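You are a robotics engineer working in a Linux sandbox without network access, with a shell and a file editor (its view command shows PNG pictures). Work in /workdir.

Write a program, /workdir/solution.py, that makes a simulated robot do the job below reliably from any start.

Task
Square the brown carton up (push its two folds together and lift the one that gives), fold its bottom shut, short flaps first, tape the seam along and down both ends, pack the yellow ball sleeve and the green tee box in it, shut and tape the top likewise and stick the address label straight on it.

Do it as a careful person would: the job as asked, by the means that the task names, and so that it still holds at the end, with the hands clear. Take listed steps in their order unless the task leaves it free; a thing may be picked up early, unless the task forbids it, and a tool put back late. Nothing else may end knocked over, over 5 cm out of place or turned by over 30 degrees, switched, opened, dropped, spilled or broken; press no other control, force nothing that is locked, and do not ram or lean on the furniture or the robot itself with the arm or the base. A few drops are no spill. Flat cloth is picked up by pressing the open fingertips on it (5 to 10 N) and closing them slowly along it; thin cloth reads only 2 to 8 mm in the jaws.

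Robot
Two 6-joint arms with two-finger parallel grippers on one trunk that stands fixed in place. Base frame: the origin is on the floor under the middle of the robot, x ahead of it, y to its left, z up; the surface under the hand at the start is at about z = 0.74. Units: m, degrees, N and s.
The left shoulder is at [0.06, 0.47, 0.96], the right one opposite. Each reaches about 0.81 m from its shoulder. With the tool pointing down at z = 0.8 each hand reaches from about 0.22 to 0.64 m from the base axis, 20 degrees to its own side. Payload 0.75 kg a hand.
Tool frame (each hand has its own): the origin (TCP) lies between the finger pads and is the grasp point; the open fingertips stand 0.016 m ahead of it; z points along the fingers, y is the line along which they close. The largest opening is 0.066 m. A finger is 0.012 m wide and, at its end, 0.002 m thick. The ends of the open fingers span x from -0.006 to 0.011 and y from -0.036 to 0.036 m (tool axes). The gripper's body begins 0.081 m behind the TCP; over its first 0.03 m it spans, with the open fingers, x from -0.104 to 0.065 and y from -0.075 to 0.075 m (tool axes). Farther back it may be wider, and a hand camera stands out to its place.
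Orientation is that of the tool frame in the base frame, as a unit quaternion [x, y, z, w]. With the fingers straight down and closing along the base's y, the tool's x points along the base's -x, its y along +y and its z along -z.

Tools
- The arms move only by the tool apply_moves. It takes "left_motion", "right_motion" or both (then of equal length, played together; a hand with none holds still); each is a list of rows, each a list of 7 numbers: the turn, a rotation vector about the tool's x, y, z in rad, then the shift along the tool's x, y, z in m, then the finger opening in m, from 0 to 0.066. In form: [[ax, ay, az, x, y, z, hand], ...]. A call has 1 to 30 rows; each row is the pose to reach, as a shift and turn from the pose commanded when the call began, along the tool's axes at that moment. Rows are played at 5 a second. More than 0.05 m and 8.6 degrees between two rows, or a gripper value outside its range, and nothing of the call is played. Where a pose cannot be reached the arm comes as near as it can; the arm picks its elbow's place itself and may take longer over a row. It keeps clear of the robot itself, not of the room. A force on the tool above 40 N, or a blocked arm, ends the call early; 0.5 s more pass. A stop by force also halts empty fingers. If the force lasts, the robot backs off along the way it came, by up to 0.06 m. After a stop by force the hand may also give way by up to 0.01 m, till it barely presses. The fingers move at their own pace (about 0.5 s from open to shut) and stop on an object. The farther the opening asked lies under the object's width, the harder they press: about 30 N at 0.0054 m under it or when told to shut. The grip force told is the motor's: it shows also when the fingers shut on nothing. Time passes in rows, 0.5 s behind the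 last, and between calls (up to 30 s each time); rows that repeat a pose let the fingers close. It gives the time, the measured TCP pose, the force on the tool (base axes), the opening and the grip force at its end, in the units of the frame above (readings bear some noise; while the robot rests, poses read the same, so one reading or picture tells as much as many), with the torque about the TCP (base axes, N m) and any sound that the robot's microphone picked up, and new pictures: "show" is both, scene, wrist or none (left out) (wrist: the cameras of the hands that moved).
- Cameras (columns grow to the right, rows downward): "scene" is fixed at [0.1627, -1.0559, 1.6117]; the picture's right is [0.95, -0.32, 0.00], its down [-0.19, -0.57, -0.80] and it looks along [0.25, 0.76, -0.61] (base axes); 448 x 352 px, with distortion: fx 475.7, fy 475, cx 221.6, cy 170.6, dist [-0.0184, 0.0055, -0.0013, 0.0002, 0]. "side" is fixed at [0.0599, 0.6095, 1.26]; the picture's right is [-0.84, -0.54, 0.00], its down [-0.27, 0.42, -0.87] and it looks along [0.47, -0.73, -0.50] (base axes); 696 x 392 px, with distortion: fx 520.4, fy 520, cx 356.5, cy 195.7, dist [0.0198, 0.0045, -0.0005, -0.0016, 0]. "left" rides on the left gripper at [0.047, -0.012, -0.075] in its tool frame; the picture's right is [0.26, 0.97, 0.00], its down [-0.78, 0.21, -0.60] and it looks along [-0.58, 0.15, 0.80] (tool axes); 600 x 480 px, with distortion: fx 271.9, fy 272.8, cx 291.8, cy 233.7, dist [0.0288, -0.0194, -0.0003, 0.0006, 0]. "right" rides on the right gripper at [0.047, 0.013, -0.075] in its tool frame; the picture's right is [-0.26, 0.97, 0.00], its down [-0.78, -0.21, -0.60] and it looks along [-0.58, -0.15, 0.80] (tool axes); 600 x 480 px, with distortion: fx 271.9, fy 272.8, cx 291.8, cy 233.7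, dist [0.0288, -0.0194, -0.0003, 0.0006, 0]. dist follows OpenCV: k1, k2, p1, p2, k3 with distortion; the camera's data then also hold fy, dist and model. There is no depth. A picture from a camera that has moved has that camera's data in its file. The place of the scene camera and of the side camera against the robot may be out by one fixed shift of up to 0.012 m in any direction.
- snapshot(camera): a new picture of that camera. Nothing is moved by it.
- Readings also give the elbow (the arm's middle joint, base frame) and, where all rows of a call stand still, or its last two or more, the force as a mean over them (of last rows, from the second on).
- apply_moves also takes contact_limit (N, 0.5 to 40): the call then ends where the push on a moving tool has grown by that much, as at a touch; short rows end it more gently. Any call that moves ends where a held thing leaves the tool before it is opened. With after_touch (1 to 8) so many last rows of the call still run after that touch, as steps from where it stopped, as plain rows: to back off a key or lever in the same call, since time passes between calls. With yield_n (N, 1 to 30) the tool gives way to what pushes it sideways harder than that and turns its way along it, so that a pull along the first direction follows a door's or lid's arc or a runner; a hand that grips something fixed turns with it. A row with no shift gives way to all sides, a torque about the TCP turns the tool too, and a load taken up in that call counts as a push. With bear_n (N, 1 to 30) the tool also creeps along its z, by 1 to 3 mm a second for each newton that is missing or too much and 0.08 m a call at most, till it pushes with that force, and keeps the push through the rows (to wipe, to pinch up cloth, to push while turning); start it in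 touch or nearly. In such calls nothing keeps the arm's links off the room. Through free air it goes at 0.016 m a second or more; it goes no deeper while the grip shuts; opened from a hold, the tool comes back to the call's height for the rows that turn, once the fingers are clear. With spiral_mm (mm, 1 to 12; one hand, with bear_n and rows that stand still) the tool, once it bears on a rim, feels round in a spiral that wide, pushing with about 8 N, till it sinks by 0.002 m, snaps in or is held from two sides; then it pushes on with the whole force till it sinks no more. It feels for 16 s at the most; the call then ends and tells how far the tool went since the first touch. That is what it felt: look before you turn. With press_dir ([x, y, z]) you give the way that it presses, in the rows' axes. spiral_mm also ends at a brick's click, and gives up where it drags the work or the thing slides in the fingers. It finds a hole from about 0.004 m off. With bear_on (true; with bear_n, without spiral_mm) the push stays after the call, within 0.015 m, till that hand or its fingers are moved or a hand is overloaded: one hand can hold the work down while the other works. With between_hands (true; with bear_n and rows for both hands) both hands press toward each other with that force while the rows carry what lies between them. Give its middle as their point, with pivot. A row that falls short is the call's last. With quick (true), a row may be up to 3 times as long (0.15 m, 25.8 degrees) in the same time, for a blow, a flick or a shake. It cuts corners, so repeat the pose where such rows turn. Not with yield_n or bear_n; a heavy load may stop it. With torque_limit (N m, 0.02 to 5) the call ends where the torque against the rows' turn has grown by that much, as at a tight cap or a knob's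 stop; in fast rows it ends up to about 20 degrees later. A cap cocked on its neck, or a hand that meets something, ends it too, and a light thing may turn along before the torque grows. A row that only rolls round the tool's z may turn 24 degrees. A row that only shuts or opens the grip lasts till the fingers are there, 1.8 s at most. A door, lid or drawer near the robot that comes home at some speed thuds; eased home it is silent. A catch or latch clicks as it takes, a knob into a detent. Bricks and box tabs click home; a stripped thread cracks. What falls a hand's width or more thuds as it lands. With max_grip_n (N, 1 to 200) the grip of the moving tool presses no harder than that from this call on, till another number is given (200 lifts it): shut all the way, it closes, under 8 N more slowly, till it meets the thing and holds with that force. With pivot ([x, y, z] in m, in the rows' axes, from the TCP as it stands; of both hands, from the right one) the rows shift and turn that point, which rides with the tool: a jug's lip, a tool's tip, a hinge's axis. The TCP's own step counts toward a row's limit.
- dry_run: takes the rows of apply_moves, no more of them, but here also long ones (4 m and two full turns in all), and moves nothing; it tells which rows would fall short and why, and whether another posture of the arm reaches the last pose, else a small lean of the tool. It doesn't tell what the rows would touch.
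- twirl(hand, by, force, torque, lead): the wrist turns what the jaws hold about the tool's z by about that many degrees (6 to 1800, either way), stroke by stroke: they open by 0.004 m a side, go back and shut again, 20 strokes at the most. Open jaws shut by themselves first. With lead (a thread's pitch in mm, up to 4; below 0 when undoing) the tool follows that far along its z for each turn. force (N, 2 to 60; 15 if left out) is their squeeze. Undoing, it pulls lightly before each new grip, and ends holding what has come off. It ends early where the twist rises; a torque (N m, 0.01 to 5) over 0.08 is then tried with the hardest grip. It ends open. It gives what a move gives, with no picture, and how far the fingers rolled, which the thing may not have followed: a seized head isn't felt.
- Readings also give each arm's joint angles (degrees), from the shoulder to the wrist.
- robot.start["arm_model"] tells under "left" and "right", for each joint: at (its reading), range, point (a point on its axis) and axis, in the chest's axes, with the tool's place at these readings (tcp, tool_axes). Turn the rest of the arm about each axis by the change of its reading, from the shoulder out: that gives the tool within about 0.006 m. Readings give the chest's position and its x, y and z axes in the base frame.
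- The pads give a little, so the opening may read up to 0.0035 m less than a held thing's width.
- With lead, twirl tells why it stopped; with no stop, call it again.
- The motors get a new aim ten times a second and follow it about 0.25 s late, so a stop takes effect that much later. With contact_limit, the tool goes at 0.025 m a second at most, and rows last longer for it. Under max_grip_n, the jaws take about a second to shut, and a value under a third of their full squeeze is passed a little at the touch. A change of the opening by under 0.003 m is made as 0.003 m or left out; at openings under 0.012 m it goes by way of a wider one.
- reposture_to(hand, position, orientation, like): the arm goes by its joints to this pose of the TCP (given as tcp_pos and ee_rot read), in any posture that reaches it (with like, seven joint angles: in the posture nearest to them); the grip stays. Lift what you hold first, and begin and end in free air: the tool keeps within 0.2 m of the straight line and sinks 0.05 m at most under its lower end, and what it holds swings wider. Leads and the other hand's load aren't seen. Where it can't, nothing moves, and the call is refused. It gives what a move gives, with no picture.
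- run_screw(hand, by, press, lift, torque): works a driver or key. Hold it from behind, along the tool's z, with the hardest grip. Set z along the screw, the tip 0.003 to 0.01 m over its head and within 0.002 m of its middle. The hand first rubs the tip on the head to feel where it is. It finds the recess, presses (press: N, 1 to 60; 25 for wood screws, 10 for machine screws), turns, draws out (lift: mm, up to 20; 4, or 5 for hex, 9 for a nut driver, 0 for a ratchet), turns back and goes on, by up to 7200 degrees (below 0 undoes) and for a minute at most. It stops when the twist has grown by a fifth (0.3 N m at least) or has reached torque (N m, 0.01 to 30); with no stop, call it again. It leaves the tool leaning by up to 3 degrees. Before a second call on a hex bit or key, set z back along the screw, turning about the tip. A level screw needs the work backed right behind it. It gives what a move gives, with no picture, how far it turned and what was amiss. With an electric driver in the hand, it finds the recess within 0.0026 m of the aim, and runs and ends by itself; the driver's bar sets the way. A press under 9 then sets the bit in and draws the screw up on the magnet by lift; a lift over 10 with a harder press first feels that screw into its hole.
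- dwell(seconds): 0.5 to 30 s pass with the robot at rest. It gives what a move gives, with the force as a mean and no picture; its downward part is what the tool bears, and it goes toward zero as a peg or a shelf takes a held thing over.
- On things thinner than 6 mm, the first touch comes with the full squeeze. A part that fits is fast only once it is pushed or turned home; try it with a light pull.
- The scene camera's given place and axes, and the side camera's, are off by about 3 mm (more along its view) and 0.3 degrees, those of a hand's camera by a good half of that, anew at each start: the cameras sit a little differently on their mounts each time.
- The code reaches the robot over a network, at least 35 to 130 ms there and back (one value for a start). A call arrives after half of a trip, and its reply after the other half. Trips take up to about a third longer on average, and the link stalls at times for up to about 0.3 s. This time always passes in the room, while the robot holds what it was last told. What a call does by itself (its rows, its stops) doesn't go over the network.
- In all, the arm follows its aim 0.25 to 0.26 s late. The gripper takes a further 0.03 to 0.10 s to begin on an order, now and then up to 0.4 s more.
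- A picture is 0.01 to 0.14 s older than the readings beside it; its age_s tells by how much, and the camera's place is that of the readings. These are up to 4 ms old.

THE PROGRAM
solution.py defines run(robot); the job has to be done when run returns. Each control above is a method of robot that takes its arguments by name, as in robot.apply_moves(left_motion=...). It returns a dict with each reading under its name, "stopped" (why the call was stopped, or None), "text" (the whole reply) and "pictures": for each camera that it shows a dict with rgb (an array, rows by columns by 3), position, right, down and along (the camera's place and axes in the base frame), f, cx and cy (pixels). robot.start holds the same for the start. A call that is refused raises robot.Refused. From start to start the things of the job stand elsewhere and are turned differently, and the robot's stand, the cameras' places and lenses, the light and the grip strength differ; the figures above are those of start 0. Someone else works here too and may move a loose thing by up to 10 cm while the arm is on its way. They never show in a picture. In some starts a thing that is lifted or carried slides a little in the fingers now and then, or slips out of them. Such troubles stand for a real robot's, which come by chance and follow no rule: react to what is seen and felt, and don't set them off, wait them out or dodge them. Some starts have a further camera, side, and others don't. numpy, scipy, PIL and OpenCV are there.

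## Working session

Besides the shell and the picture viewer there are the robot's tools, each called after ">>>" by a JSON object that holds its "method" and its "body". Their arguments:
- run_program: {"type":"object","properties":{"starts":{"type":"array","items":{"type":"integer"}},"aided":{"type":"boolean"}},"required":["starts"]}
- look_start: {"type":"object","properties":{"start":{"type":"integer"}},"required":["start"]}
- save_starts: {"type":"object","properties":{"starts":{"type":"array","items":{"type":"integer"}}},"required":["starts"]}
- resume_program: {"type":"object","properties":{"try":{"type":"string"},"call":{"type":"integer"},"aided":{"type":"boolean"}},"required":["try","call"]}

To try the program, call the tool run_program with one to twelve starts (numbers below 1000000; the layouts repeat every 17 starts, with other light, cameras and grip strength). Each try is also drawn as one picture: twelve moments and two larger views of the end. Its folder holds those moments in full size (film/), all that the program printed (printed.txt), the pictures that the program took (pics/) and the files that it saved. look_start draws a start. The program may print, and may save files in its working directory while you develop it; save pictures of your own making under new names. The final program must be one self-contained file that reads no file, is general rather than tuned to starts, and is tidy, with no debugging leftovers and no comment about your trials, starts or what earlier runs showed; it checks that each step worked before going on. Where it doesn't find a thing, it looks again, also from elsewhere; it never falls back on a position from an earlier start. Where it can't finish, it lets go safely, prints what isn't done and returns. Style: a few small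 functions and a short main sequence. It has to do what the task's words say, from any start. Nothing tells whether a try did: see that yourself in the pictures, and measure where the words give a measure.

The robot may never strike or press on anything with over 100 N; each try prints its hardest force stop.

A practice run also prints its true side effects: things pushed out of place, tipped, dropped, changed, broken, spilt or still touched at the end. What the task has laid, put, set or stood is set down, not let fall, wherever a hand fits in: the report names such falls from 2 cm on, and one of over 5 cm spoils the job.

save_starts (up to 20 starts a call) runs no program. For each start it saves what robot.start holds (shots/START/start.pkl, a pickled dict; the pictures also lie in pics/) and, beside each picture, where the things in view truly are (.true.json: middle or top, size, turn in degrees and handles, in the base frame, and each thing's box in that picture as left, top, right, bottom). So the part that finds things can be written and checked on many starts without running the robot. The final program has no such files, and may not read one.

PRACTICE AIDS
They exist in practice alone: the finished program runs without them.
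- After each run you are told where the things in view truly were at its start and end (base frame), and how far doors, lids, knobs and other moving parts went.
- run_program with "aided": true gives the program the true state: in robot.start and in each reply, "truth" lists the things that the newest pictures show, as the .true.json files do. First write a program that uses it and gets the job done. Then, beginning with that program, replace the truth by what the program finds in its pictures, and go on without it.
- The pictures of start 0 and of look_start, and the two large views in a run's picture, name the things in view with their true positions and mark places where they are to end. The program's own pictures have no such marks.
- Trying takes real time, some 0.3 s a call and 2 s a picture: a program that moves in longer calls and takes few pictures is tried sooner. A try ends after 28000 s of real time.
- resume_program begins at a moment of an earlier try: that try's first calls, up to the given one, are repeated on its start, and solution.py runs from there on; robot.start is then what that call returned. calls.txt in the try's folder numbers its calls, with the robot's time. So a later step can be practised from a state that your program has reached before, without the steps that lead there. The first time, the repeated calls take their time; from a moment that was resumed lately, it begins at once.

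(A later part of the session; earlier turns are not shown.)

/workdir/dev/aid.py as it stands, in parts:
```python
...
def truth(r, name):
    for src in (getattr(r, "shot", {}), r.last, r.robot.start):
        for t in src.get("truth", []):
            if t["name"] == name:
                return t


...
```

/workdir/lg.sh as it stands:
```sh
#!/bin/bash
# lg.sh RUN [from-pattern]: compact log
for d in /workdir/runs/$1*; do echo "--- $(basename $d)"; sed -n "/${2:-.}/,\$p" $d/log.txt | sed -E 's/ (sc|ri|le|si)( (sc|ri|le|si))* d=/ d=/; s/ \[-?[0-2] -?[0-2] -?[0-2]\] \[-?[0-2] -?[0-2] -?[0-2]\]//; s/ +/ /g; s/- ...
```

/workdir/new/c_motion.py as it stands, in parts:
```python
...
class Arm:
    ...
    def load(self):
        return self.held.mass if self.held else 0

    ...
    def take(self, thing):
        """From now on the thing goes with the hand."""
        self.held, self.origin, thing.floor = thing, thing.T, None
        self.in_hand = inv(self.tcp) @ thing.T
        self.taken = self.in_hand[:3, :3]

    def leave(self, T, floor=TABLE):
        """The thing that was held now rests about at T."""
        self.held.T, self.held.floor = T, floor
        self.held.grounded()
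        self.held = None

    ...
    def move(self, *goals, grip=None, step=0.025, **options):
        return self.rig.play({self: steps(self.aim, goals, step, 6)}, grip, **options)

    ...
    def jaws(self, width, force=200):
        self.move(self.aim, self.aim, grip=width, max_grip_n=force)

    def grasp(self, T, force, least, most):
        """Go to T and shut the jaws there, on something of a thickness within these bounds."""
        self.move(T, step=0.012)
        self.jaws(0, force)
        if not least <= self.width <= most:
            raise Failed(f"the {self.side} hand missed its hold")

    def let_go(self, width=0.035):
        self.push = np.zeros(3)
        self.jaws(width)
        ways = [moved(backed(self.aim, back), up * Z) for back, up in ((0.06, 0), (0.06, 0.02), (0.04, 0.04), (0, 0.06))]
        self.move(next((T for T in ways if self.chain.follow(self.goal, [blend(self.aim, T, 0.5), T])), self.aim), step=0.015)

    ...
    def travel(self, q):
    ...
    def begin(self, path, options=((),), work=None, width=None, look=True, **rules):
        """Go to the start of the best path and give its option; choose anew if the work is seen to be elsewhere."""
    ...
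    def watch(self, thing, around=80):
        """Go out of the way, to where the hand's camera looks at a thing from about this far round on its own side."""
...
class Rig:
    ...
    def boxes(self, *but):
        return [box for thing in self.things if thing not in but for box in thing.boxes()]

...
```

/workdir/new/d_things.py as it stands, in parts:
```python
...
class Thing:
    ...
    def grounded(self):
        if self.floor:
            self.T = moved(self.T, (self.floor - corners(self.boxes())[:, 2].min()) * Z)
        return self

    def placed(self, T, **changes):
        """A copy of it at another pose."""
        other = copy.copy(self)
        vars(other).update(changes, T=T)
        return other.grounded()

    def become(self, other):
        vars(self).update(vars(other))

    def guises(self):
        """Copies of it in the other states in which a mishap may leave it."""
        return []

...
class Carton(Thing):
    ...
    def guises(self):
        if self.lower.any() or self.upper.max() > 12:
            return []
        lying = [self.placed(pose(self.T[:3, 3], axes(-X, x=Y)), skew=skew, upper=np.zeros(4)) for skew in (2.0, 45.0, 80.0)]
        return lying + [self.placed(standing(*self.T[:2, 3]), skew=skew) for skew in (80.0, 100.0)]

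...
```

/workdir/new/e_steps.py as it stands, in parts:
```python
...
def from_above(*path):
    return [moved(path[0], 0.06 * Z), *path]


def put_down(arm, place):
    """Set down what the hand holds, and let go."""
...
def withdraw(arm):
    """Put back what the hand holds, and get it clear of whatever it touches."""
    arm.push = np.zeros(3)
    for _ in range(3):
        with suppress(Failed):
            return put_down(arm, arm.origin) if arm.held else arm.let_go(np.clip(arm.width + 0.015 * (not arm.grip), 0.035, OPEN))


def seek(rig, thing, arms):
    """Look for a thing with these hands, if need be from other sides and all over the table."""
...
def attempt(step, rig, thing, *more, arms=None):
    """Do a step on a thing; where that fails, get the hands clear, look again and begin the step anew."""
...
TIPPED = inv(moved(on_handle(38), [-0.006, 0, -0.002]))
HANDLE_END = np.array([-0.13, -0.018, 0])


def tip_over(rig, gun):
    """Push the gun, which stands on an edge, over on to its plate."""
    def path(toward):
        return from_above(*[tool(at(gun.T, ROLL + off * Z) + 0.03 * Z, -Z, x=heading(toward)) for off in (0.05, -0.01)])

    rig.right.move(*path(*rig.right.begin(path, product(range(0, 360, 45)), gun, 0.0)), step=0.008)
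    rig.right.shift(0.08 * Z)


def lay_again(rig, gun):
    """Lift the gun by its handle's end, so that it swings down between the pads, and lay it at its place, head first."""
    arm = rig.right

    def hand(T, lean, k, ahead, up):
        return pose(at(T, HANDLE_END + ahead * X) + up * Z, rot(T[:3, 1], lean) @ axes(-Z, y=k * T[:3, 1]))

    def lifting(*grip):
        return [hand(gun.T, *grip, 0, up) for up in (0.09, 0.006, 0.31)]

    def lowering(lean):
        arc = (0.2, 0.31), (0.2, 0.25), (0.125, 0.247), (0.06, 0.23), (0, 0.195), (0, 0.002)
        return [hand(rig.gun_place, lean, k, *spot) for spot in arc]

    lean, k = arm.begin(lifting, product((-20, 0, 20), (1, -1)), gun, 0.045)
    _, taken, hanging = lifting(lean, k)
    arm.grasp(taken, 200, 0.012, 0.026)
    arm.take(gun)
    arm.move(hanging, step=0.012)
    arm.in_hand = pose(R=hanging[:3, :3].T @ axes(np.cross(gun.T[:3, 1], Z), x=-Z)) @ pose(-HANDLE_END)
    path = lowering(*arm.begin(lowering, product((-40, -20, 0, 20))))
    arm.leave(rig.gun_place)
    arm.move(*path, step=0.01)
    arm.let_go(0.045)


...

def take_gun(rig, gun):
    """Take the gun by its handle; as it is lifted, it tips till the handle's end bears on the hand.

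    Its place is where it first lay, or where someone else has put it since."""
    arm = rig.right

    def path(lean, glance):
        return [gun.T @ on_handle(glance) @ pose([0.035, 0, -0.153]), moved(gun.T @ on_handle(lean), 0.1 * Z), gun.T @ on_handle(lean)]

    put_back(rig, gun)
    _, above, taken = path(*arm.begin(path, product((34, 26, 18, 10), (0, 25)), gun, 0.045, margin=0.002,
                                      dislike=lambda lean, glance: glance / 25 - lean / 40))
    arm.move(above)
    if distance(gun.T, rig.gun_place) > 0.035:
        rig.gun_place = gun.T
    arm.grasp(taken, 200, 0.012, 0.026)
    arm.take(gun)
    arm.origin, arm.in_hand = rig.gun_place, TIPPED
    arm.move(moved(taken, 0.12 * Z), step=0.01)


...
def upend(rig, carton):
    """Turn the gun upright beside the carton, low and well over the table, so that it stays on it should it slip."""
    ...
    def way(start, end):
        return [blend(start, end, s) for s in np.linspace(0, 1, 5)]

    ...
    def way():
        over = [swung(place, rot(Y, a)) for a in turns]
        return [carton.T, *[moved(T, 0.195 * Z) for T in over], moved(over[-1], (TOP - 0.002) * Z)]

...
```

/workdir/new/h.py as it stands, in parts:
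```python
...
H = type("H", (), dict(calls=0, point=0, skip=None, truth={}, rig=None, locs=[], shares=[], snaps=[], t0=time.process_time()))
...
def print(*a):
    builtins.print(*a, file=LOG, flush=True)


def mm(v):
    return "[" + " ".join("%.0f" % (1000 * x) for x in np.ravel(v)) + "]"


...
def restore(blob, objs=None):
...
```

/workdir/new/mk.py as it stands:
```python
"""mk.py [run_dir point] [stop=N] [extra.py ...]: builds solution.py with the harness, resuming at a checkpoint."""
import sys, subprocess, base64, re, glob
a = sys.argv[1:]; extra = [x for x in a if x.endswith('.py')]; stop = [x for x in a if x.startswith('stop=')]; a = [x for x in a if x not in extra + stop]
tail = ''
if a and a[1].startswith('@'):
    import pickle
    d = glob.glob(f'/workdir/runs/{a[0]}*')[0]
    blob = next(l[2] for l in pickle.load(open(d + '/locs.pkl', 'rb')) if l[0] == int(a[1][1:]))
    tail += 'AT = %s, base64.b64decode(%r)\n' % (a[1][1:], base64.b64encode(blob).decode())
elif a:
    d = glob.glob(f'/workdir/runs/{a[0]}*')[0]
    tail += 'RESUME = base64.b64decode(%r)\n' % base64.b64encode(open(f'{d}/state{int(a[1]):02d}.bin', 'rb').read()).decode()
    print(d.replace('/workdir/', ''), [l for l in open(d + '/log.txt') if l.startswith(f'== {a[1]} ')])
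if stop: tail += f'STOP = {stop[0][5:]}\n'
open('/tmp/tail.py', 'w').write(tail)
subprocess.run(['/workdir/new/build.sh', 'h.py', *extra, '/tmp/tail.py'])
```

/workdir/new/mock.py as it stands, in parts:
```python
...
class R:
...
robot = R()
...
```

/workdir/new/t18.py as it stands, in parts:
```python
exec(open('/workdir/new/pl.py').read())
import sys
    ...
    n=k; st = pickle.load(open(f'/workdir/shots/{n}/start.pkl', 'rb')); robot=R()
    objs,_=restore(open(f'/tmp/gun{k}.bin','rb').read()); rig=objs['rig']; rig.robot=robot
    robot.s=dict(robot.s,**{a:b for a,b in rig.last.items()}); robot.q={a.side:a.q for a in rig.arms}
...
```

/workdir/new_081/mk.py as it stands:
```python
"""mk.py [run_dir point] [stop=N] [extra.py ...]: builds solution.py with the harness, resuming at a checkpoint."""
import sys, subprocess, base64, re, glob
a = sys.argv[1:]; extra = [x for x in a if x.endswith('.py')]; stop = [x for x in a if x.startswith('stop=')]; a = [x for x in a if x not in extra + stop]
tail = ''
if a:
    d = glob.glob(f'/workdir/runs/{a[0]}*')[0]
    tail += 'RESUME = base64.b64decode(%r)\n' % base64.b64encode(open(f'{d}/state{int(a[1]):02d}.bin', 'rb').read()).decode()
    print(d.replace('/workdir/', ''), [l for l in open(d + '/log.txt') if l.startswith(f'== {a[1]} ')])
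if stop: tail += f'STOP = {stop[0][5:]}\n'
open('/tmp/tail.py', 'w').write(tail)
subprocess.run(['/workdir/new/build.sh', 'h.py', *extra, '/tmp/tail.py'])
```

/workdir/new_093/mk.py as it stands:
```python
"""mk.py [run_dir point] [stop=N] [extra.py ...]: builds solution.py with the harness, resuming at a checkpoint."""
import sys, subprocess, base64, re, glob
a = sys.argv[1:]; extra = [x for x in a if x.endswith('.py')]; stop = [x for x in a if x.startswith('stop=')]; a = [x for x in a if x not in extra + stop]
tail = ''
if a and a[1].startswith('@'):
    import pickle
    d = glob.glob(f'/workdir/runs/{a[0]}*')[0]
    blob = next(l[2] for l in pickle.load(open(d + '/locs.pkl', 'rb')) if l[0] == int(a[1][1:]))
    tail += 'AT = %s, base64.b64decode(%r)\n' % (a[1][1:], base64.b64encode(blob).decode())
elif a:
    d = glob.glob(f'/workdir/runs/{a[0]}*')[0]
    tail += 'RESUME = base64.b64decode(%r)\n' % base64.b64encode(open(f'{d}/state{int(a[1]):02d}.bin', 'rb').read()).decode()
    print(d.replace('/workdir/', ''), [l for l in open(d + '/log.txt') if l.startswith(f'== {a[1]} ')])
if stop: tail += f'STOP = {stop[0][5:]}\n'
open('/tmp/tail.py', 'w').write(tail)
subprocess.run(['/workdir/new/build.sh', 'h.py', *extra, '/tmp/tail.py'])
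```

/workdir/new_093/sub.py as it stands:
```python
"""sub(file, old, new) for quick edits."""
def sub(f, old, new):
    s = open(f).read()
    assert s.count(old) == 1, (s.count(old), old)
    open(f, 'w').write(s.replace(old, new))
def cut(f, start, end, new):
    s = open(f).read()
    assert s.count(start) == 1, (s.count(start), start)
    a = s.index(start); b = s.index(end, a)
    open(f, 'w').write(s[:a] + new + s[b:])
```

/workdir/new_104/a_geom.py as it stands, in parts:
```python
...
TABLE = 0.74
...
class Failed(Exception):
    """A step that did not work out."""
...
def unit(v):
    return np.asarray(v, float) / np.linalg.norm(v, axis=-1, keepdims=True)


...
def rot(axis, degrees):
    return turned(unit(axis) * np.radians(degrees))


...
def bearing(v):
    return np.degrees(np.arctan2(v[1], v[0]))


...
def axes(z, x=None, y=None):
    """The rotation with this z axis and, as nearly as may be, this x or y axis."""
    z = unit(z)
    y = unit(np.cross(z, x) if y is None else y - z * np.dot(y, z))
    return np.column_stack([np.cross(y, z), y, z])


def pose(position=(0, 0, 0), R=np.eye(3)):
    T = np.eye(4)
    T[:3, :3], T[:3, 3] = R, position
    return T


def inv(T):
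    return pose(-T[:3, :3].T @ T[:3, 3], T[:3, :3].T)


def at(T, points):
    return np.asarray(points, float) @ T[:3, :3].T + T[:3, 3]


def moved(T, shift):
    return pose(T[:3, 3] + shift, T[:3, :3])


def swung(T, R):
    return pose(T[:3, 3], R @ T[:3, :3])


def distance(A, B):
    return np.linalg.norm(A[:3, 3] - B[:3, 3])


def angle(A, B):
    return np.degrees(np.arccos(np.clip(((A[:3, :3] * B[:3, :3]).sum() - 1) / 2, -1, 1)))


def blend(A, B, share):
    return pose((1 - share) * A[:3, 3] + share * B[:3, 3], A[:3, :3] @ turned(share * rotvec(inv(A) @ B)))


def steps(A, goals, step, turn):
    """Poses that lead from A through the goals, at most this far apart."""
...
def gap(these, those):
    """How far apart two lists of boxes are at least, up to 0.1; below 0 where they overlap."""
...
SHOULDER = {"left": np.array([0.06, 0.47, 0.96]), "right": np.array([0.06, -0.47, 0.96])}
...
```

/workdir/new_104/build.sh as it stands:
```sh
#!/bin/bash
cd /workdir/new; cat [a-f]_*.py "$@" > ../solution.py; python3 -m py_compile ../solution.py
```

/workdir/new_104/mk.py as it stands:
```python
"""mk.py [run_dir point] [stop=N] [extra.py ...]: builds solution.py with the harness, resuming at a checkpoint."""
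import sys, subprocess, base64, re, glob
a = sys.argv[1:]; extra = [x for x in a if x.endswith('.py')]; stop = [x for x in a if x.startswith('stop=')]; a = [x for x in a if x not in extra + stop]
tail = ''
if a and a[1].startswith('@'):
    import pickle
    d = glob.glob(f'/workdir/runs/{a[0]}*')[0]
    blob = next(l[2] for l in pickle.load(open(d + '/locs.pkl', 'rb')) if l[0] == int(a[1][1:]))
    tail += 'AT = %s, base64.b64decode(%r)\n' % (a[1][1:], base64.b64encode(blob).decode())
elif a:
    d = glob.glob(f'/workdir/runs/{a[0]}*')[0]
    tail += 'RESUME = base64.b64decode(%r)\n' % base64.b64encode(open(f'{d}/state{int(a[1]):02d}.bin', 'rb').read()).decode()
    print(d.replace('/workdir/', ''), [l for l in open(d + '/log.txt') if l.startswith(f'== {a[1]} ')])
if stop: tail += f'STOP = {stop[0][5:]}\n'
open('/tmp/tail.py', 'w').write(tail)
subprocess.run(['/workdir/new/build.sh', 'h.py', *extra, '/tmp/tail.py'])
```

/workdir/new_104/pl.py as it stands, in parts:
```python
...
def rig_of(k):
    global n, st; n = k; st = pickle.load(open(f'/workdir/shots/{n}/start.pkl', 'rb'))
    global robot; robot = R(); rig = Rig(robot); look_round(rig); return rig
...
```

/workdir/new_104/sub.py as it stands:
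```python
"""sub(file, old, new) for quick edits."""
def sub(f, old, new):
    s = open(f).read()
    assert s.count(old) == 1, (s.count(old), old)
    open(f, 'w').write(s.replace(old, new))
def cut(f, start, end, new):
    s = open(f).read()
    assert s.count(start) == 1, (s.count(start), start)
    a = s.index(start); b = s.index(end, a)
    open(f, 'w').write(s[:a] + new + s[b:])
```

```bash
cd /workdir/new; cat > x1.py <<'E'


def tell(rig, what):
    t = H.truth.get("red tape gun", {})
    print("###", what, "#%d" % H.calls, mm(t.get("centre", [0])), t.get("yaw"), t.get("tilt"), "model", mm(rig.gun.T[:3, 3]), "%.0f" % bearing(rig.gun.T[:3, 0]), rig.gun.T[2, :3].round(2))


def job(rig):
    arm, gun = rig.right, rig.gun
    for share in (0.3, 0.6, 1.0, 0.85):
        attempt(take_gun, rig, gun, arms=[arm]); q0 = arm.goal
        upend(rig, rig.carton); arm.travel(q0 + (arm.goal - q0) * share)
        arm.leave(pose(arm.held.T[:3, 3], arm.origin[:3, :3])); arm.jaws(0.04)
        withdraw(arm); seek(rig, gun, [arm]); tell(rig, "fallen %s" % share)
        attempt(put_back, rig, gun, arms=[arm]); tell(rig, "back")
    attempt(tape_strip, rig, gun, arms=[arm])
    print("OK", H.calls)
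E
grep -A2 "^== 11" ../runs/104_start61/log.txt | cut -c1-100; c=$(grep -A2 "^== 11" ../runs/104_start61/log.txt | grep -m1 see | sed -E 's/ *#([0-9]+).*/\1/'); echo $c; python3 mk.py 104_start61 @$c x1.py
```

```text
== 11 tape_strip tape gun #432 t=598 cpu=109
  #439 see tape_strip/take_gun tape gun 0.93 sc ri si d=1 [0 0 0] [-0 -1 -0] [626 -551] -5  err [1 1
  r tape_strip/take_gun cost -0.54 [26, 0] [-11  28  77  -1  75  -9]
439
```

>>> {"method": "resume_program", "body": {"try": "runs/104_start61", "call": 439, "aided": true}}

```text
start 61: the program ran to its end; ended at 796 s after 159 calls; force stops 0; side effects: mail carton back bottom is still touched; mail carton front bottom is still touched; picture: runs/107_start61/film.png
truly, at the start (base frame, m): brown carton middle [0.44, -0.148, 0.742], turned -81.0 degrees; yellow ball sleeve middle [0.368, 0.134, 0.763], turned 90.0 degrees; brown carton inside top [0.396, -0.155, 0.818], turned -81.0 degrees; green tee box middle [0.479, 0.145, 0.755], turned 175.0 degrees; address label middle [0.586, 0.138, 0.815], turned -73.0 degrees; brown carton left bottom flap middle [0.352, -0.131, 0.748], turned to 0.0 degrees (shut 90.0, open 0.0); brown carton front bottom flap middle [0.353, -0.162, 0.742], turned to 0.0 degrees (shut 90.0, open 0.0); brown carton left wall middle [0.436, -0.118, 0.748], turned to 2.0 degrees (shut 90.0, open 0.0); brown carton back bottom flap middle [0.376, -0.31, 0.751], turned to 0.0 degrees (shut 90.0, open 0.0); brown carton back wall middle [0.463, -0.296, 0.751], turned to 178.0 degrees (shut 90.0, open 0.0); brown carton right bottom flap middle [0.384, -0.339, 0.744], turned to -0.0 degrees (shut 90.0, open 0.0); brown carton left top flap middle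 [0.52, -0.105, 0.748], turned to 0.0 degrees (shut 90.0, open 0.0); brown carton front top flap middle [0.528, -0.134, 0.742], turned to 0.0 degrees (shut 90.0, open 0.0); brown carton right wall middle [0.468, -0.326, 0.744], turned to 2.0 degrees (shut 90.0, open 0.0); label feeder middle [0.62, 0.148, 0.777], turned -73.0 degrees; brown carton back top flap middle [0.551, -0.282, 0.751], turned to 0.0 degrees (shut 90.0, open 0.0)
truly, at the end (base frame, m): brown carton middle [0.332, -0.037, 0.866], turned -89.0 degrees; yellow ball sleeve middle [0.487, 0.398, 0.763], turned -180.0 degrees; brown carton inside top [0.408, -0.036, 0.911], turned -89.0 degrees; green tee box middle [0.547, 0.314, 0.755], turned -180.0 degrees; address label middle [0.586, 0.138, 0.815], turned -73.0 degrees; brown carton left bottom flap middle [0.408, 0.033, 0.913], turned to 89.7 degrees (shut 90.0, open 0.0); brown carton left wall middle [0.407, 0.071, 0.866], turned to 90.3 degrees (shut 90.0, open 0.0); brown carton back bottom flap middle [0.447, -0.034, 0.917], turned to 89.8 degrees (shut 90.0, open 0.0); brown carton front bottom flap middle [0.37, -0.037, 0.917], turned to 90.0 degrees (shut 90.0, open 0.0); brown carton back wall middle [0.485, -0.034, 0.866], turned to 89.7 degrees (shut 90.0, open 0.0); brown carton right bottom flap middle [0.409, -0.104, 0.91], turned to 94.5 degrees (shut 90.0, open 0.0); brown carton left top flap middle [0.407, 0.071, 0.782], turned to 0.0 degrees (shut 90.0, open 0.0); brown carton back top flap middle [0.485, -0.034, 0.778], turned to -0.0 degrees (shut 90.0, open 0.0); brown carton front top flap middle [0.333, -0.037, 0.778], turned to 2.0 degrees (shut 90.0, open 0.0); brown carton right wall middle [0.41, -0.142, 0.866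], turned to 90.3 degrees (shut 90.0, open 0.0); brown carton right top flap middle [0.41, -0.142, 0.782], turned to -0.0 degrees (shut 90.0, open 0.0)
truly, parts that move: brown carton left bottom flap turns from 90 (shut) to 0 (open) degrees: 0 at the start, -6.8 to 100.3 on the way, 89.7 at the end; brown carton front bottom flap turns from 90 (shut) to 0 (open) degrees: 0 at the start, 0 to 90.3 on the way, 90 at the end; brown carton left wall turns from 90 (shut) to 0 (open) degrees: 2 at the start, 2 to 133.8 on the way, 90.3 at the end; brown carton back bottom flap turns from 90 (shut) to 0 (open) degrees: 0 at the start, -2.5 to 90.3 on the way, 89.8 at the end; brown carton back wall turns from 90 (shut) to 0 (open) degrees: 178 at the start, 46.2 to 178 on the way, 89.7 at the end; brown carton right bottom flap turns from 90 (shut) to 0 (open) degrees: -0 at the start, -0 to 172 on the way, 94.5 at the end; brown carton left top flap turns from 90 (shut) to 0 (open) degrees: 0 at the start, 0 to 0 on the way, 0 at the end; brown carton front top flap turns from 90 (shut) to 0 (open) degrees: 0 at the start, 0 to 2.2 on the way, 2 at the end
```

```bash
cd /workdir; W=220 ./lg.sh 107_start61 | head -90
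```

```text
--- 107_start61
== 1 take_gun tape gun #441 t=606 cpu=0
 #446 see job/take_gun tape gun 0.97 d=1 [626 -551] -5 err [1 1 0] 0 tilt 0
 r job/take_gun cost 0.62 [26, 0] [-11 28 77 -1 76 -9]
 #450 grasp r job/take_gun w=21.6 f=33
 r job/upend cost 0.99 [[[0.616, 0.005, 0.788, 0.5], [0.003, -1.0, 0.004, 0.359], [0.788, 0.0, 0.616, 1.09], [0.0, 0.0, 0.0, 1.0]]] [ 22 -10 110 -33 35 -141]
 #462 see job tape gun 0.07 0.43 0.38 0.27 0.78 0.54 0.43 0.45 d=255 [500 -551] 61 err [1 2 -2] 1 tilt 90
### fallen 0.3 #462 [499 -553 789] 60.0 90 model [500 -551 787] 61 [ 0.36 0.93 0. ]
== 2 put_back tape gun #463 t=645 cpu=3
 #472 see put_back/tip_over tape gun 0.93 d=2 [499 -552] 61 err [0 1 -2] 1 tilt 90
 r put_back/tip_over cost 0.07 [180] [-3 17 99 -1 65 -6]
 #481 see job/put_back tape gun 0.95 d=63 [530 -572] 50 err [0 0 -2] 1 tilt 90
 #488 see put_back/tip_over tape gun 0.9 d=4 [529 -571] 49 err [-1 1 -2] 0 tilt 90
 r put_back/tip_over cost 0.06 [180] [-5 24 87 -1 69 -8]
 #497 see job/put_back tape gun 0.93 d=65 [558 -596] 38 err [2 0 -2] 2 tilt 90
 #504 see put_back/tip_over tape gun 0.93 d=4 [557 -596] 37 err [1 0 -2] 1 tilt 90
 r put_back/tip_over cost 0.05 [180] [ -7 33 73 -1 75 -10]
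 #513 see job/put_back tape gun 0.99 d=58 [576 -622] 26 err [1 2 -2] 2 tilt 90
 #519 see put_back/tip_over tape gun 0.95 d=2 [575 -622] 25 err [0 2 -2] 1 tilt 90
 r put_back/tip_over cost 0.12 [180] [-10 40 60 -1 81 -13]
 #527 see job/put_back tape gun 1.0 d=55 [589 -649] 15 err [1 1 -2] 2 tilt 90
Beginning a step anew, as the gun does not get back to its place.
 #534 see job tape gun 0.82 0.82 0.55 0.46 0.82 0.62 0.82 0.82 d=4 [589 -649] 14 
 #542 see put_back/tip_over tape gun 0.87 d=3 [589 -650] 13 err [1 0 -2] 0 tilt 90
 r put_back/tip_over cost 1.38 [180] [-12 49 43 -1 89 -15]
Beginning a step anew, as the right hand cannot follow its path.
 #551 see job tape gun 0.85 0.85 0.54 0.38 0.85 0.53 0.85 0.85 d=99 [592 -704] -6 err [-1 -3 -2] 0 tilt 90
 why: 0 of 8 options have postures
 r put_back/tip_over cost inf None False
Beginning a step anew, as the right hand has no room for its work.
 #562 see job tape gun 0.86 0.86 0.47 0.35 0.86 0.53 0.86 0.86 d=3 [593 -706] -6 
 why: 0 of 8 options have postures
 r put_back/tip_over cost inf None False
Beginning a step anew, as the right hand has no room for its work.
 #573 see job tape gun 0.86 0.85 0.47 0.39 0.85 0.54 0.85 0.85 d=1 [593 -706] -6 
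 why: 0 of 8 options have postures
 r put_back/tip_over cost inf None False
Beginning a step anew, as the right hand has no room for its work.
 #584 see job tape gun 0.85 0.85 0.47 0.37 0.85 0.53 0.85 0.85 d=1 [593 -706] -6 
 why: 0 of 8 options have postures
 r put_back/tip_over cost inf None False
Beginning a step anew, as the right hand has no room for its work.
 #595 see job tape gun 0.85 0.85 0.47 0.31 0.85 0.53 0.85 0.85 d=0 [593 -706] -6 
 why: 0 of 8 options have postures
 r put_back/tip_over cost inf None False
FAILED #598 <run_path>.Failed: the right hand has no room for its work
```

```bash
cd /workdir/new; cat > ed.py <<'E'
from sub import *
cut('e_steps.py', 'def tip_over(rig, gun):', 'def lay_again', '''def tip_over(rig, gun):
    """Take the gun, which stands on an edge, by its handle and roll it till it sinks on to its plate."""
    arm = rig.right

    def path(lean, k):
        face = gun.T[:3, 2]
        T = pose(at(gun.T, HANDLE_END + 0.055 * X), rot(face, lean) @ axes(-Z, y=k * face))
        return from_above(T, moved(swung(T, rot(np.cross(face, Z), 48)), 0.02 * Z))

    _, taken, rolled = path(*arm.begin(path, product((-20, 0, 20), (1, -1)), gun, 0.055, margin=0.004))
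    arm.grasp(taken, 200, 0.018, 0.034)
    arm.move(rolled, step=0.002)
    arm.let_go(0.055)


''')
E
python3 ed.py; python3 mk.py 104_start61 @439 x1.py
```

```text
(no output)
```

>>> {"method": "resume_program", "body": {"try": "runs/104_start61", "call": 439, "aided": true}}

```text
start 61: the program ran to its end; ended at 701 s after 81 calls; force stops 0; side effects: mail carton back bottom is still touched; mail carton front bottom is still touched; picture: runs/108_start61/film.png
truly, at the start (base frame, m): brown carton middle [0.44, -0.148, 0.742], turned -81.0 degrees; yellow ball sleeve middle [0.368, 0.134, 0.763], turned 90.0 degrees; brown carton inside top [0.396, -0.155, 0.818], turned -81.0 degrees; green tee box middle [0.479, 0.145, 0.755], turned 175.0 degrees; address label middle [0.586, 0.138, 0.815], turned -73.0 degrees; brown carton left bottom flap middle [0.352, -0.131, 0.748], turned to 0.0 degrees (shut 90.0, open 0.0); brown carton front bottom flap middle [0.353, -0.162, 0.742], turned to 0.0 degrees (shut 90.0, open 0.0); brown carton left wall middle [0.436, -0.118, 0.748], turned to 2.0 degrees (shut 90.0, open 0.0); brown carton back bottom flap middle [0.376, -0.31, 0.751], turned to 0.0 degrees (shut 90.0, open 0.0); brown carton back wall middle [0.463, -0.296, 0.751], turned to 178.0 degrees (shut 90.0, open 0.0); brown carton right bottom flap middle [0.384, -0.339, 0.744], turned to -0.0 degrees (shut 90.0, open 0.0); brown carton left top flap middle [0.52, -0.105, 0.748], turned to 0.0 degrees (shut 90.0, open 0.0); brown carton front top flap middle [0.528, -0.134, 0.742], turned to 0.0 degrees (shut 90.0, open 0.0); brown carton right wall middle [0.468, -0.326, 0.744], turned to 2.0 degrees (shut 90.0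, open 0.0); label feeder middle [0.62, 0.148, 0.777], turned -73.0 degrees; brown carton back top flap middle [0.551, -0.282, 0.751], turned to 0.0 degrees (shut 90.0, open 0.0)
truly, at the end (base frame, m): brown carton middle [0.332, -0.037, 0.866], turned -89.0 degrees; yellow ball sleeve middle [0.487, 0.398, 0.763], turned -180.0 degrees; brown carton inside top [0.408, -0.036, 0.911], turned -89.0 degrees; green tee box middle [0.547, 0.314, 0.755], turned -180.0 degrees; address label middle [0.586, 0.138, 0.815], turned -73.0 degrees; brown carton left bottom flap middle [0.408, 0.033, 0.913], turned to 89.7 degrees (shut 90.0, open 0.0); brown carton left wall middle [0.407, 0.071, 0.866], turned to 90.3 degrees (shut 90.0, open 0.0); brown carton back bottom flap middle [0.447, -0.035, 0.917], turned to 89.8 degrees (shut 90.0, open 0.0); brown carton front bottom flap middle [0.37, -0.037, 0.917], turned to 90.0 degrees (shut 90.0, open 0.0); brown carton back wall middle [0.485, -0.034, 0.866], turned to 89.7 degrees (shut 90.0, open 0.0); brown carton right bottom flap middle [0.409, -0.104, 0.91], turned to 94.6 degrees (shut 90.0, open 0.0); brown carton left top flap middle [0.407, 0.071, 0.782], turned to 0.0 degrees (shut 90.0, open 0.0); brown carton back top flap middle [0.485, -0.034, 0.778], turned to -0.1 degrees (shut 90.0, open 0.0); brown carton front top flap middle [0.333, -0.037, 0.778], turned to 2.2 degrees (shut 90.0, open 0.0); brown carton right wall middle [0.41, -0.143, 0.866], turned to 90.3 degrees (shut 90.0, open 0.0); brown carton right top flap middle [0.41, -0.143, 0.782], turned to -0.0 degrees (shut 90.0, open 0.0)
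truly, parts that move: brown carton left bottom flap turns from 90 (shut) to 0 (open) degrees: 0 at the start, 0 to 89.7 on the way, 89.7 at the end; brown carton front bottom flap turns from 90 (shut) to 0 (open) degrees: 0 at the start, 0 to 90 on the way, 90 at the end; brown carton left wall turns from 90 (shut) to 0 (open) degrees: 2 at the start, 2 to 90.4 on the way, 90.3 at the end; brown carton back bottom flap turns from 90 (shut) to 0 (open) degrees: 0 at the start, 0 to 90 on the way, 89.8 at the end; brown carton back wall turns from 90 (shut) to 0 (open) degrees: 178 at the start, 89.6 to 178 on the way, 89.7 at the end; brown carton right bottom flap turns from 90 (shut) to 0 (open) degrees: -0 at the start, -0 to 94.6 on the way, 94.6 at the end; brown carton left top flap turns from 90 (shut) to 0 (open) degrees: 0 at the start, 0 to 0 on the way, 0 at the end; brown carton front top flap turns from 90 (shut) to 0 (open) degrees: 0 at the start, 0 to 2.2 on the way, 2.2 at the end
```

```bash
cd /workdir; W=200 ./lg.sh 108_start61 | grep -v "upend cost" | head -90
```

```text
--- 108_start61
== 1 take_gun tape gun #441 t=606 cpu=0
 #446 see job/take_gun tape gun 0.96 d=1 [626 -551] -5 err [1 1 0] 0 tilt 0
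 r job/take_gun cost 0.62 [26, 0] [-11 28 77 -1 76 -9]
 #450 grasp r job/take_gun w=21.6 f=33
 #455 move/play heard: thud
 #462 see job tape gun 0.05 0.92 d=277 [593 -565] 64 
### fallen 0.3 #462 [594 -565 769] 63.0 0 model [593 -565 769] 64 [0. 0. 1.]
== 2 put_back tape gun #463 t=644 cpu=1
 why: 0 of 6 options have postures
 r put_back/lay_again cost inf None False
Beginning a step anew, as the right hand has no room for its work.
 #471 see job tape gun 0.93 d=2 [592 -564] 64 
 why: 0 of 6 options have postures
 r put_back/lay_again cost inf None False
Beginning a step anew, as the right hand has no room for its work.
 #481 see job tape gun 0.92 d=0 [592 -564] 64 
 why: 0 of 6 options have postures
 r put_back/lay_again cost inf None False
Beginning a step anew, as the right hand has no room for its work.
 #490 see job tape gun 0.93 d=0 [592 -565] 64 
 why: 0 of 6 options have postures
 r put_back/lay_again cost inf None False
Beginning a step anew, as the right hand has no room for its work.
 #499 see job tape gun 0.93 d=1 [592 -565] 64 
 why: 0 of 6 options have postures
 r put_back/lay_again cost inf None False
Beginning a step anew, as the right hand has no room for its work.
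 #508 see job tape gun 0.93 d=0 [592 -565] 64 
 why: 0 of 6 options have postures
 r put_back/lay_again cost inf None False
Beginning a step anew, as the right hand has no room for its work.
 #518 see job tape gun 0.92 d=0 [592 -565] 64 
 why: 0 of 6 options have postures
 r put_back/lay_again cost inf None False
FAILED #520 <run_path>.Failed: the right hand has no room for its work
```

```bash
cd /workdir/new; cat > ed.py <<'E'
from sub import *
cut('e_steps.py', 'HANDLE_END = ', 'def take_gun', '''HANDLE_MIDDLE, HANDLE_END = np.array([-0.075, -0.018, 0]), np.array([-0.13, -0.018, 0])
FROM_ABOVE = list(product((-30, -15, 0, 15, 30), (1, -1)))


def over_handle(T, spot, lean, k):
    """The tool's pose with the jaws over a spot of the gun's handle, whichever way up the gun lies at T."""
    level = min(T[:3, 1], T[:3, 2], key=lambda axis: abs(axis[2]))
    return pose(at(T, spot), rot(level, lean) @ axes(-Z, y=k * level))


def lead(rig, gun, way):
    """Take the lying gun by its handle and lead it through these poses, without lifting it."""
    def path(*grip):
        held = inv(gun.T) @ over_handle(gun.T, HANDLE_MIDDLE, *grip)
        return from_above(*[T @ held for T in [gun.T, *way()]])

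    _, taken, *rest = path(*rig.right.begin(path, FROM_ABOVE, gun, 0.055, margin=0.004, dislike=lambda lean, k: abs(lean) / 100))
    rig.right.grasp(taken, 200, 0.012, 0.034)
    rig.right.move(*rest, step=0.008)
    gun.T = way()[-1]
    rig.right.let_go(0.055)


def turn_over(rig, gun):
    """Lift the gun by its handle's end, so that it swings down between the pads, and lay it near its place, head first."""
    arm = rig.right

    def lifting(lean, k, nearer):
        T = over_handle(gun.T, HANDLE_END, lean, k)
        return from_above(moved(T, 0.006 * Z), moved(T, 0.31 * Z + nearer * unit((SHOULDER["right"] - T[:3, 3]) * [1, 1, 0])))

    def lowering(lean, place):
        arc = (0.2, 0.31), (0.2, 0.25), (0.125, 0.247), (0.06, 0.23), (0, 0.195), (0, 0.002)
        return [moved(over_handle(place, HANDLE_END + ahead * X, lean, k), up * Z) for ahead, up in arc]

    lean, k, nearer = arm.begin(lifting, [(*grip, nearer) for grip in FROM_ABOVE for nearer in (0, 0.08, 0.16)], gun, 0.045)
    _, taken, hanging = lifting(lean, k, nearer)
    arm.grasp(taken, 200, 0.012, 0.026)
    arm.take(gun)
    arm.move(hanging, step=0.012)
    arm.in_hand = pose(R=hanging[:3, :3].T @ axes(np.cross(gun.T[:3, 1], Z), x=-Z)) @ pose(-HANDLE_END)
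    places = [moved(rig.gun_place, -nearer * X) for nearer in (0, 0.06, 0.12)]
    lean, place = arm.begin(lowering, product((-40, -20, 0, 20), places), dislike=lambda _, place: 3 * distance(place, places[0]))
    arm.leave(place)
    arm.move(*lowering(lean, place), step=0.01)
    arm.let_go(0.045)


def put_back(rig, gun):
    """Get the gun to lie at its place, also if it has fallen on its back or on an edge."""
    if rig.right.held:
        put_down(rig.right, rig.gun_place)
    for _ in range(5):
        if distance(gun.T, rig.gun_place) < 0.03 and angle(gun.T, rig.gun_place) < 12:
            return
        if gun.T[2, 2] > 0.5:
            lead(rig, gun, lambda: steps(gun.T, [moved(rig.gun_place, 0.002 * Z)], 0.05, 20))
        elif gun.T[2, 2] > -0.5:
            lead(rig, gun, lambda: [gun.placed(swung(gun.T, rot(np.cross(gun.T[:3, 2], Z), a))).T for a in range(12, 49, 12)])
        else:
            turn_over(rig, gun)
        seek(rig, gun, [rig.right])
    raise Failed("the gun does not get back to its place")


''')
E
python3 ed.py; cat > t19.py <<'E'
exec(open('/workdir/new/pl.py').read())
import sys, collections
rng=np.random.default_rng(int(sys.argv[1])); C=collections.Counter()
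def seek(rig,gun,arms):
    if 0.3<gun.T[2,2]<0.95: gun.become(gun.guises()[0])
    elif gun.T[2,2]>0.95: gun.grounded()
    rig.right.watch(gun)
for trial in range(int(sys.argv[2])):
    k=int(rng.integers(17)); n=k; st = pickle.load(open(f'/workdir/shots/{n}/start.pkl', 'rb')); robot=R()
    objs,_=restore(open(f'/tmp/gun{k}.bin','rb').read()); rig=objs['rig']; rig.robot=robot; gun=rig.gun
    robot.s=dict(robot.s,**{a:b for a,b in rig.last.items()}); robot.q={a.side:a.q for a in rig.arms}
    g=int(rng.integers(4))
    while True:
        gun.T=pose([rng.uniform(rig.near_edge+0.08,0.66),rng.uniform(-0.68,-0.3),0.8],rot(Z,rng.uniform(0,360))); gun.become(gun.guises()[g])
        if gap(gun.boxes(),rig.furniture[1:]+rig.boxes(gun))>0.01: break
    T0=gun.T
    try: rig.right.watch(gun); put_back(rig,gun); C[g,'ok']+=1
    except Failed as e:
        C[g,'no']+=1; print(k,g,mm(T0[:2,3]),'%.0f'%bearing(T0[:3,0]),'handle',mm(at(T0,HANDLE_MIDDLE)[:2]),[f.name for f in traceback.extract_tb(sys.exc_info()[2])][2:],'now',mm(gun.T[:2,3]),gun.T[2,2].round(1),bool(rig.right.held),flush=True)
print(sorted(C.items()))
E
(OMP_NUM_THREADS=1 python3 t19.py 1 40 > /tmp/a.txt 2>&1 &  OMP_NUM_THREADS=1 python3 t19.py 2 40 > /tmp/b.txt 2>&1; wait); cat /tmp/a.txt /tmp/b.txt
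```

```text
10 2 [390 -394] -166 handle [464 -376] ['lead', 'begin'] now [390 -394] 1.0 False
13 1 [616 -486] -176 handle [692 -499] ['turn_over', 'begin'] now [616 -486] -1.0 False
14 2 [582 -362] 101 handle [597 -437] ['lead', 'begin'] now [582 -362] 0.0 False
5 2 [588 -550] -164 handle [662 -529] ['lead', 'begin'] now [588 -550] 1.0 False
14 0 [659 -588] 92 handle [680 -662] ['lead', 'begin'] now [659 -588] 1.0 False
4 3 [432 -388] -171 handle [503 -376] ['lead', 'begin'] now [432 -388] 1.0 False
15 0 [652 -527] 106 handle [690 -594] ['lead', 'begin'] now [652 -527] 1.0 False
12 0 [633 -674] 109 handle [675 -738] ['lead', 'begin'] now [633 -674] 1.0 False
[((0, 'no'), 3), ((0, 'ok'), 9), ((1, 'no'), 1), ((1, 'ok'), 6), ((2, 'no'), 3), ((2, 'ok'), 6), ((3, 'no'), 1), ((3, 'ok'), 11)]
5 1 [474 -341] -81 handle [480 -265] ['turn_over', 'begin'] now [474 -341] -1.0 False
7 3 [554 -357] -128 handle [598 -300] ['lead', 'begin'] now [554 -357] 0.0 False
9 1 [651 -455] -84 handle [662 -379] ['turn_over', 'begin'] now [651 -455] -1.0 False
11 3 [647 -657] 75 handle [629 -727] ['lead', 'begin'] now [647 -657] 0.0 False
16 2 [585 -656] 67 handle [555 -726] ['lead', 'begin'] now [585 -656] 0.0 False
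14 2 [587 -310] 96 handle [596 -386] ['lead', 'begin'] now [587 -310] 0.0 False
[((0, 'ok'), 10), ((1, 'no'), 2), ((1, 'ok'), 15), ((2, 'no'), 2), ((2, 'ok'), 5), ((3, 'no'), 2), ((3, 'ok'), 4)]
```

```bash
cd /workdir/new; cat > ed.py <<'E'
from sub import *
cut('e_steps.py', 'def lead(rig, gun, way):', 'def turn_over', '''def lead(rig, gun, *goals):
    """Take the lying gun by its handle and lead it, without lifting it, to the first of these poses that it can get to."""
    def path(lean, k, rank):
        held = inv(gun.T) @ over_handle(gun.T, HANDLE_MIDDLE, lean, k)
        return from_above(gun.T @ held, *[moved(gun.placed(T).T, 0.002 * Z) @ held for T in steps(gun.T, [goals[rank]], 0.05, 12)])

    *grip, rank = rig.right.begin(path, [(*grip, rank) for grip in FROM_ABOVE for rank in range(len(goals))], gun, 0.055,
                                  margin=0.004, dislike=lambda lean, k, rank: abs(lean) / 100 + 2 * rank)
    _, taken, *rest = path(*grip, rank)
    rig.right.grasp(taken, 200, 0.012, 0.034)
    rig.right.move(*rest, step=0.008)
    gun.become(gun.placed(goals[rank]))
    rig.right.let_go(0.055)


''')
cut('e_steps.py', '''        if gun.T[2, 2] > 0.5:
            lead''', '''        else:
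            turn_over''', '''        if gun.T[2, 2] > 0.5:
            lead(rig, gun, rig.gun_place, blend(gun.T, rig.gun_place, 0.5), pose(middle, gun.T[:3, :3]))
        elif gun.T[2, 2] > -0.5:
            rolled = swung(gun.T, rot(np.cross(gun.T[:3, 2], Z), 48))
            lead(rig, gun, rolled, *[pose(middle, rot(Z, a) @ gun.T[:3, :3]) for a in (-bearing(gun.T[:, 0]) / 2, 0)])
''')
sub('e_steps.py', '''        put_down(rig.right, rig.gun_place)
    for _ in range(5):''', '''        put_down(rig.right, rig.gun_place)
    middle = [rig.near_edge + 0.2, -0.48, TABLE]
    for _ in range(6):''')
sub('e_steps.py', 'product((-30, -15, 0, 15, 30), (1, -1)))', 'product(range(-45, 46, 15), (1, -1)))')
E
python3 ed.py; (OMP_NUM_THREADS=1 python3 t19.py 1 40 > /tmp/a.txt 2>&1 &  OMP_NUM_THREADS=1 python3 t19.py 2 40 > /tmp/b.txt 2>&1; wait); cat /tmp/a.txt /tmp/b.txt; python3 mk.py 104_start61 @439 x1.py
```

```text
13 1 [616 -486] -176 handle [692 -499] ['turn_over', 'begin'] now [616 -486] -1.0 False
14 0 [659 -588] 92 handle [680 -662] ['lead', 'begin'] now [659 -588] 1.0 False
15 0 [652 -527] 106 handle [690 -594] ['lead', 'begin'] now [652 -527] 1.0 False
12 0 [633 -674] 109 handle [675 -738] ['lead', 'begin'] now [633 -674] 1.0 False
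[((0, 'no'), 3), ((0, 'ok'), 9), ((1, 'no'), 1), ((1, 'ok'), 6), ((2, 'ok'), 9), ((3, 'ok'), 12)]
5 1 [474 -341] -81 handle [480 -265] ['turn_over', 'begin'] now [474 -341] -1.0 False
7 3 [554 -357] -128 handle [598 -300] ['lead', 'begin'] now [554 -357] 0.0 False
9 1 [651 -455] -84 handle [662 -379] ['turn_over', 'begin'] now [651 -455] -1.0 False
11 3 [647 -657] 75 handle [629 -727] ['lead', 'begin'] now [647 -657] 0.0 False
[((0, 'ok'), 10), ((1, 'no'), 2), ((1, 'ok'), 15), ((2, 'ok'), 7), ((3, 'no'), 2), ((3, 'ok'), 4)]
```

>>> {"method": "resume_program", "body": {"try": "runs/104_start61", "call": 439, "aided": true}}

```text
start 61: the program ran to its end; ended at 960 s after 269 calls; force stops 0; side effects: mail carton back bottom is still touched; mail carton front bottom is still touched; picture: runs/109_start61/film.png
truly, at the start (base frame, m): brown carton middle [0.44, -0.148, 0.742], turned -81.0 degrees; yellow ball sleeve middle [0.368, 0.134, 0.763], turned 90.0 degrees; brown carton inside top [0.396, -0.155, 0.818], turned -81.0 degrees; green tee box middle [0.479, 0.145, 0.755], turned 175.0 degrees; address label middle [0.586, 0.138, 0.815], turned -73.0 degrees; brown carton left bottom flap middle [0.352, -0.131, 0.748], turned to 0.0 degrees (shut 90.0, open 0.0); brown carton front bottom flap middle [0.353, -0.162, 0.742], turned to 0.0 degrees (shut 90.0, open 0.0); brown carton left wall middle [0.436, -0.118, 0.748], turned to 2.0 degrees (shut 90.0, open 0.0); brown carton back bottom flap middle [0.376, -0.31, 0.751], turned to 0.0 degrees (shut 90.0, open 0.0); brown carton back wall middle [0.463, -0.296, 0.751], turned to 178.0 degrees (shut 90.0, open 0.0); brown carton right bottom flap middle [0.384, -0.339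, 0.744], turned to -0.0 degrees (shut 90.0, open 0.0); brown carton left top flap middle [0.52, -0.105, 0.748], turned to 0.0 degrees (shut 90.0, open 0.0); brown carton front top flap middle [0.528, -0.134, 0.742], turned to 0.0 degrees (shut 90.0, open 0.0); brown carton right wall middle [0.468, -0.326, 0.744], turned to 2.0 degrees (shut 90.0, open 0.0); label feeder middle [0.62, 0.148, 0.777], turned -73.0 degrees; brown carton back top flap middle [0.551, -0.282, 0.751], turned to 0.0 degrees (shut 90.0, open 0.0)
truly, at the end (base frame, m): brown carton middle [0.334, -0.036, 0.866], turned -89.0 degrees; yellow ball sleeve middle [0.487, 0.398, 0.763], turned -180.0 degrees; brown carton inside top [0.41, -0.034, 0.911], turned -89.0 degrees; green tee box middle [0.547, 0.314, 0.755], turned -180.0 degrees; address label middle [0.586, 0.138, 0.815], turned -73.0 degrees; brown carton left bottom flap middle [0.409, 0.035, 0.913], turned to 89.9 degrees (shut 90.0, open 0.0); brown carton left wall middle [0.408, 0.073, 0.866], turned to 90.2 degrees (shut 90.0, open 0.0); brown carton back bottom flap middle [0.449, -0.033, 0.917], turned to 89.9 degrees (shut 90.0, open 0.0); brown carton front bottom flap middle [0.372, -0.035, 0.917], turned to 90.2 degrees (shut 90.0, open 0.0); brown carton back wall middle [0.487, -0.032, 0.866], turned to 89.8 degrees (shut 90.0, open 0.0); brown carton right bottom flap middle [0.412, -0.103, 0.91], turned to 94.5 degrees (shut 90.0, open 0.0); brown carton left top flap middle [0.408, 0.073, 0.782], turned to -0.0 degrees (shut 90.0, open 0.0); brown carton back top flap middle [0.487, -0.032, 0.778], turned to 0.7 degrees (shut 90.0, open 0.0); brown carton front top flap middle [0.334, -0.036, 0.778], turned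 to 0.8 degrees (shut 90.0, open 0.0); brown carton right wall middle [0.413, -0.141, 0.866], turned to 90.2 degrees (shut 90.0, open 0.0); brown carton right top flap middle [0.413, -0.141, 0.782], turned to 0.0 degrees (shut 90.0, open 0.0)
truly, parts that move: brown carton left bottom flap turns from 90 (shut) to 0 (open) degrees: 0 at the start, 0 to 89.9 on the way, 89.9 at the end; brown carton front bottom flap turns from 90 (shut) to 0 (open) degrees: 0 at the start, 0 to 90.2 on the way, 90.2 at the end; brown carton left wall turns from 90 (shut) to 0 (open) degrees: 2 at the start, 2 to 90.4 on the way, 90.2 at the end; brown carton back bottom flap turns from 90 (shut) to 0 (open) degrees: 0 at the start, 0 to 90 on the way, 89.9 at the end; brown carton back wall turns from 90 (shut) to 0 (open) degrees: 178 at the start, 89.6 to 178 on the way, 89.8 at the end; brown carton right bottom flap turns from 90 (shut) to 0 (open) degrees: -0 at the start, -0 to 94.6 on the way, 94.5 at the end; brown carton left top flap turns from 90 (shut) to 0 (open) degrees: 0 at the start, 0 to 0 on the way, -0 at the end; brown carton front top flap turns from 90 (shut) to 0 (open) degrees: 0 at the start, 0 to 2.2 on the way, 0.8 at the end
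```

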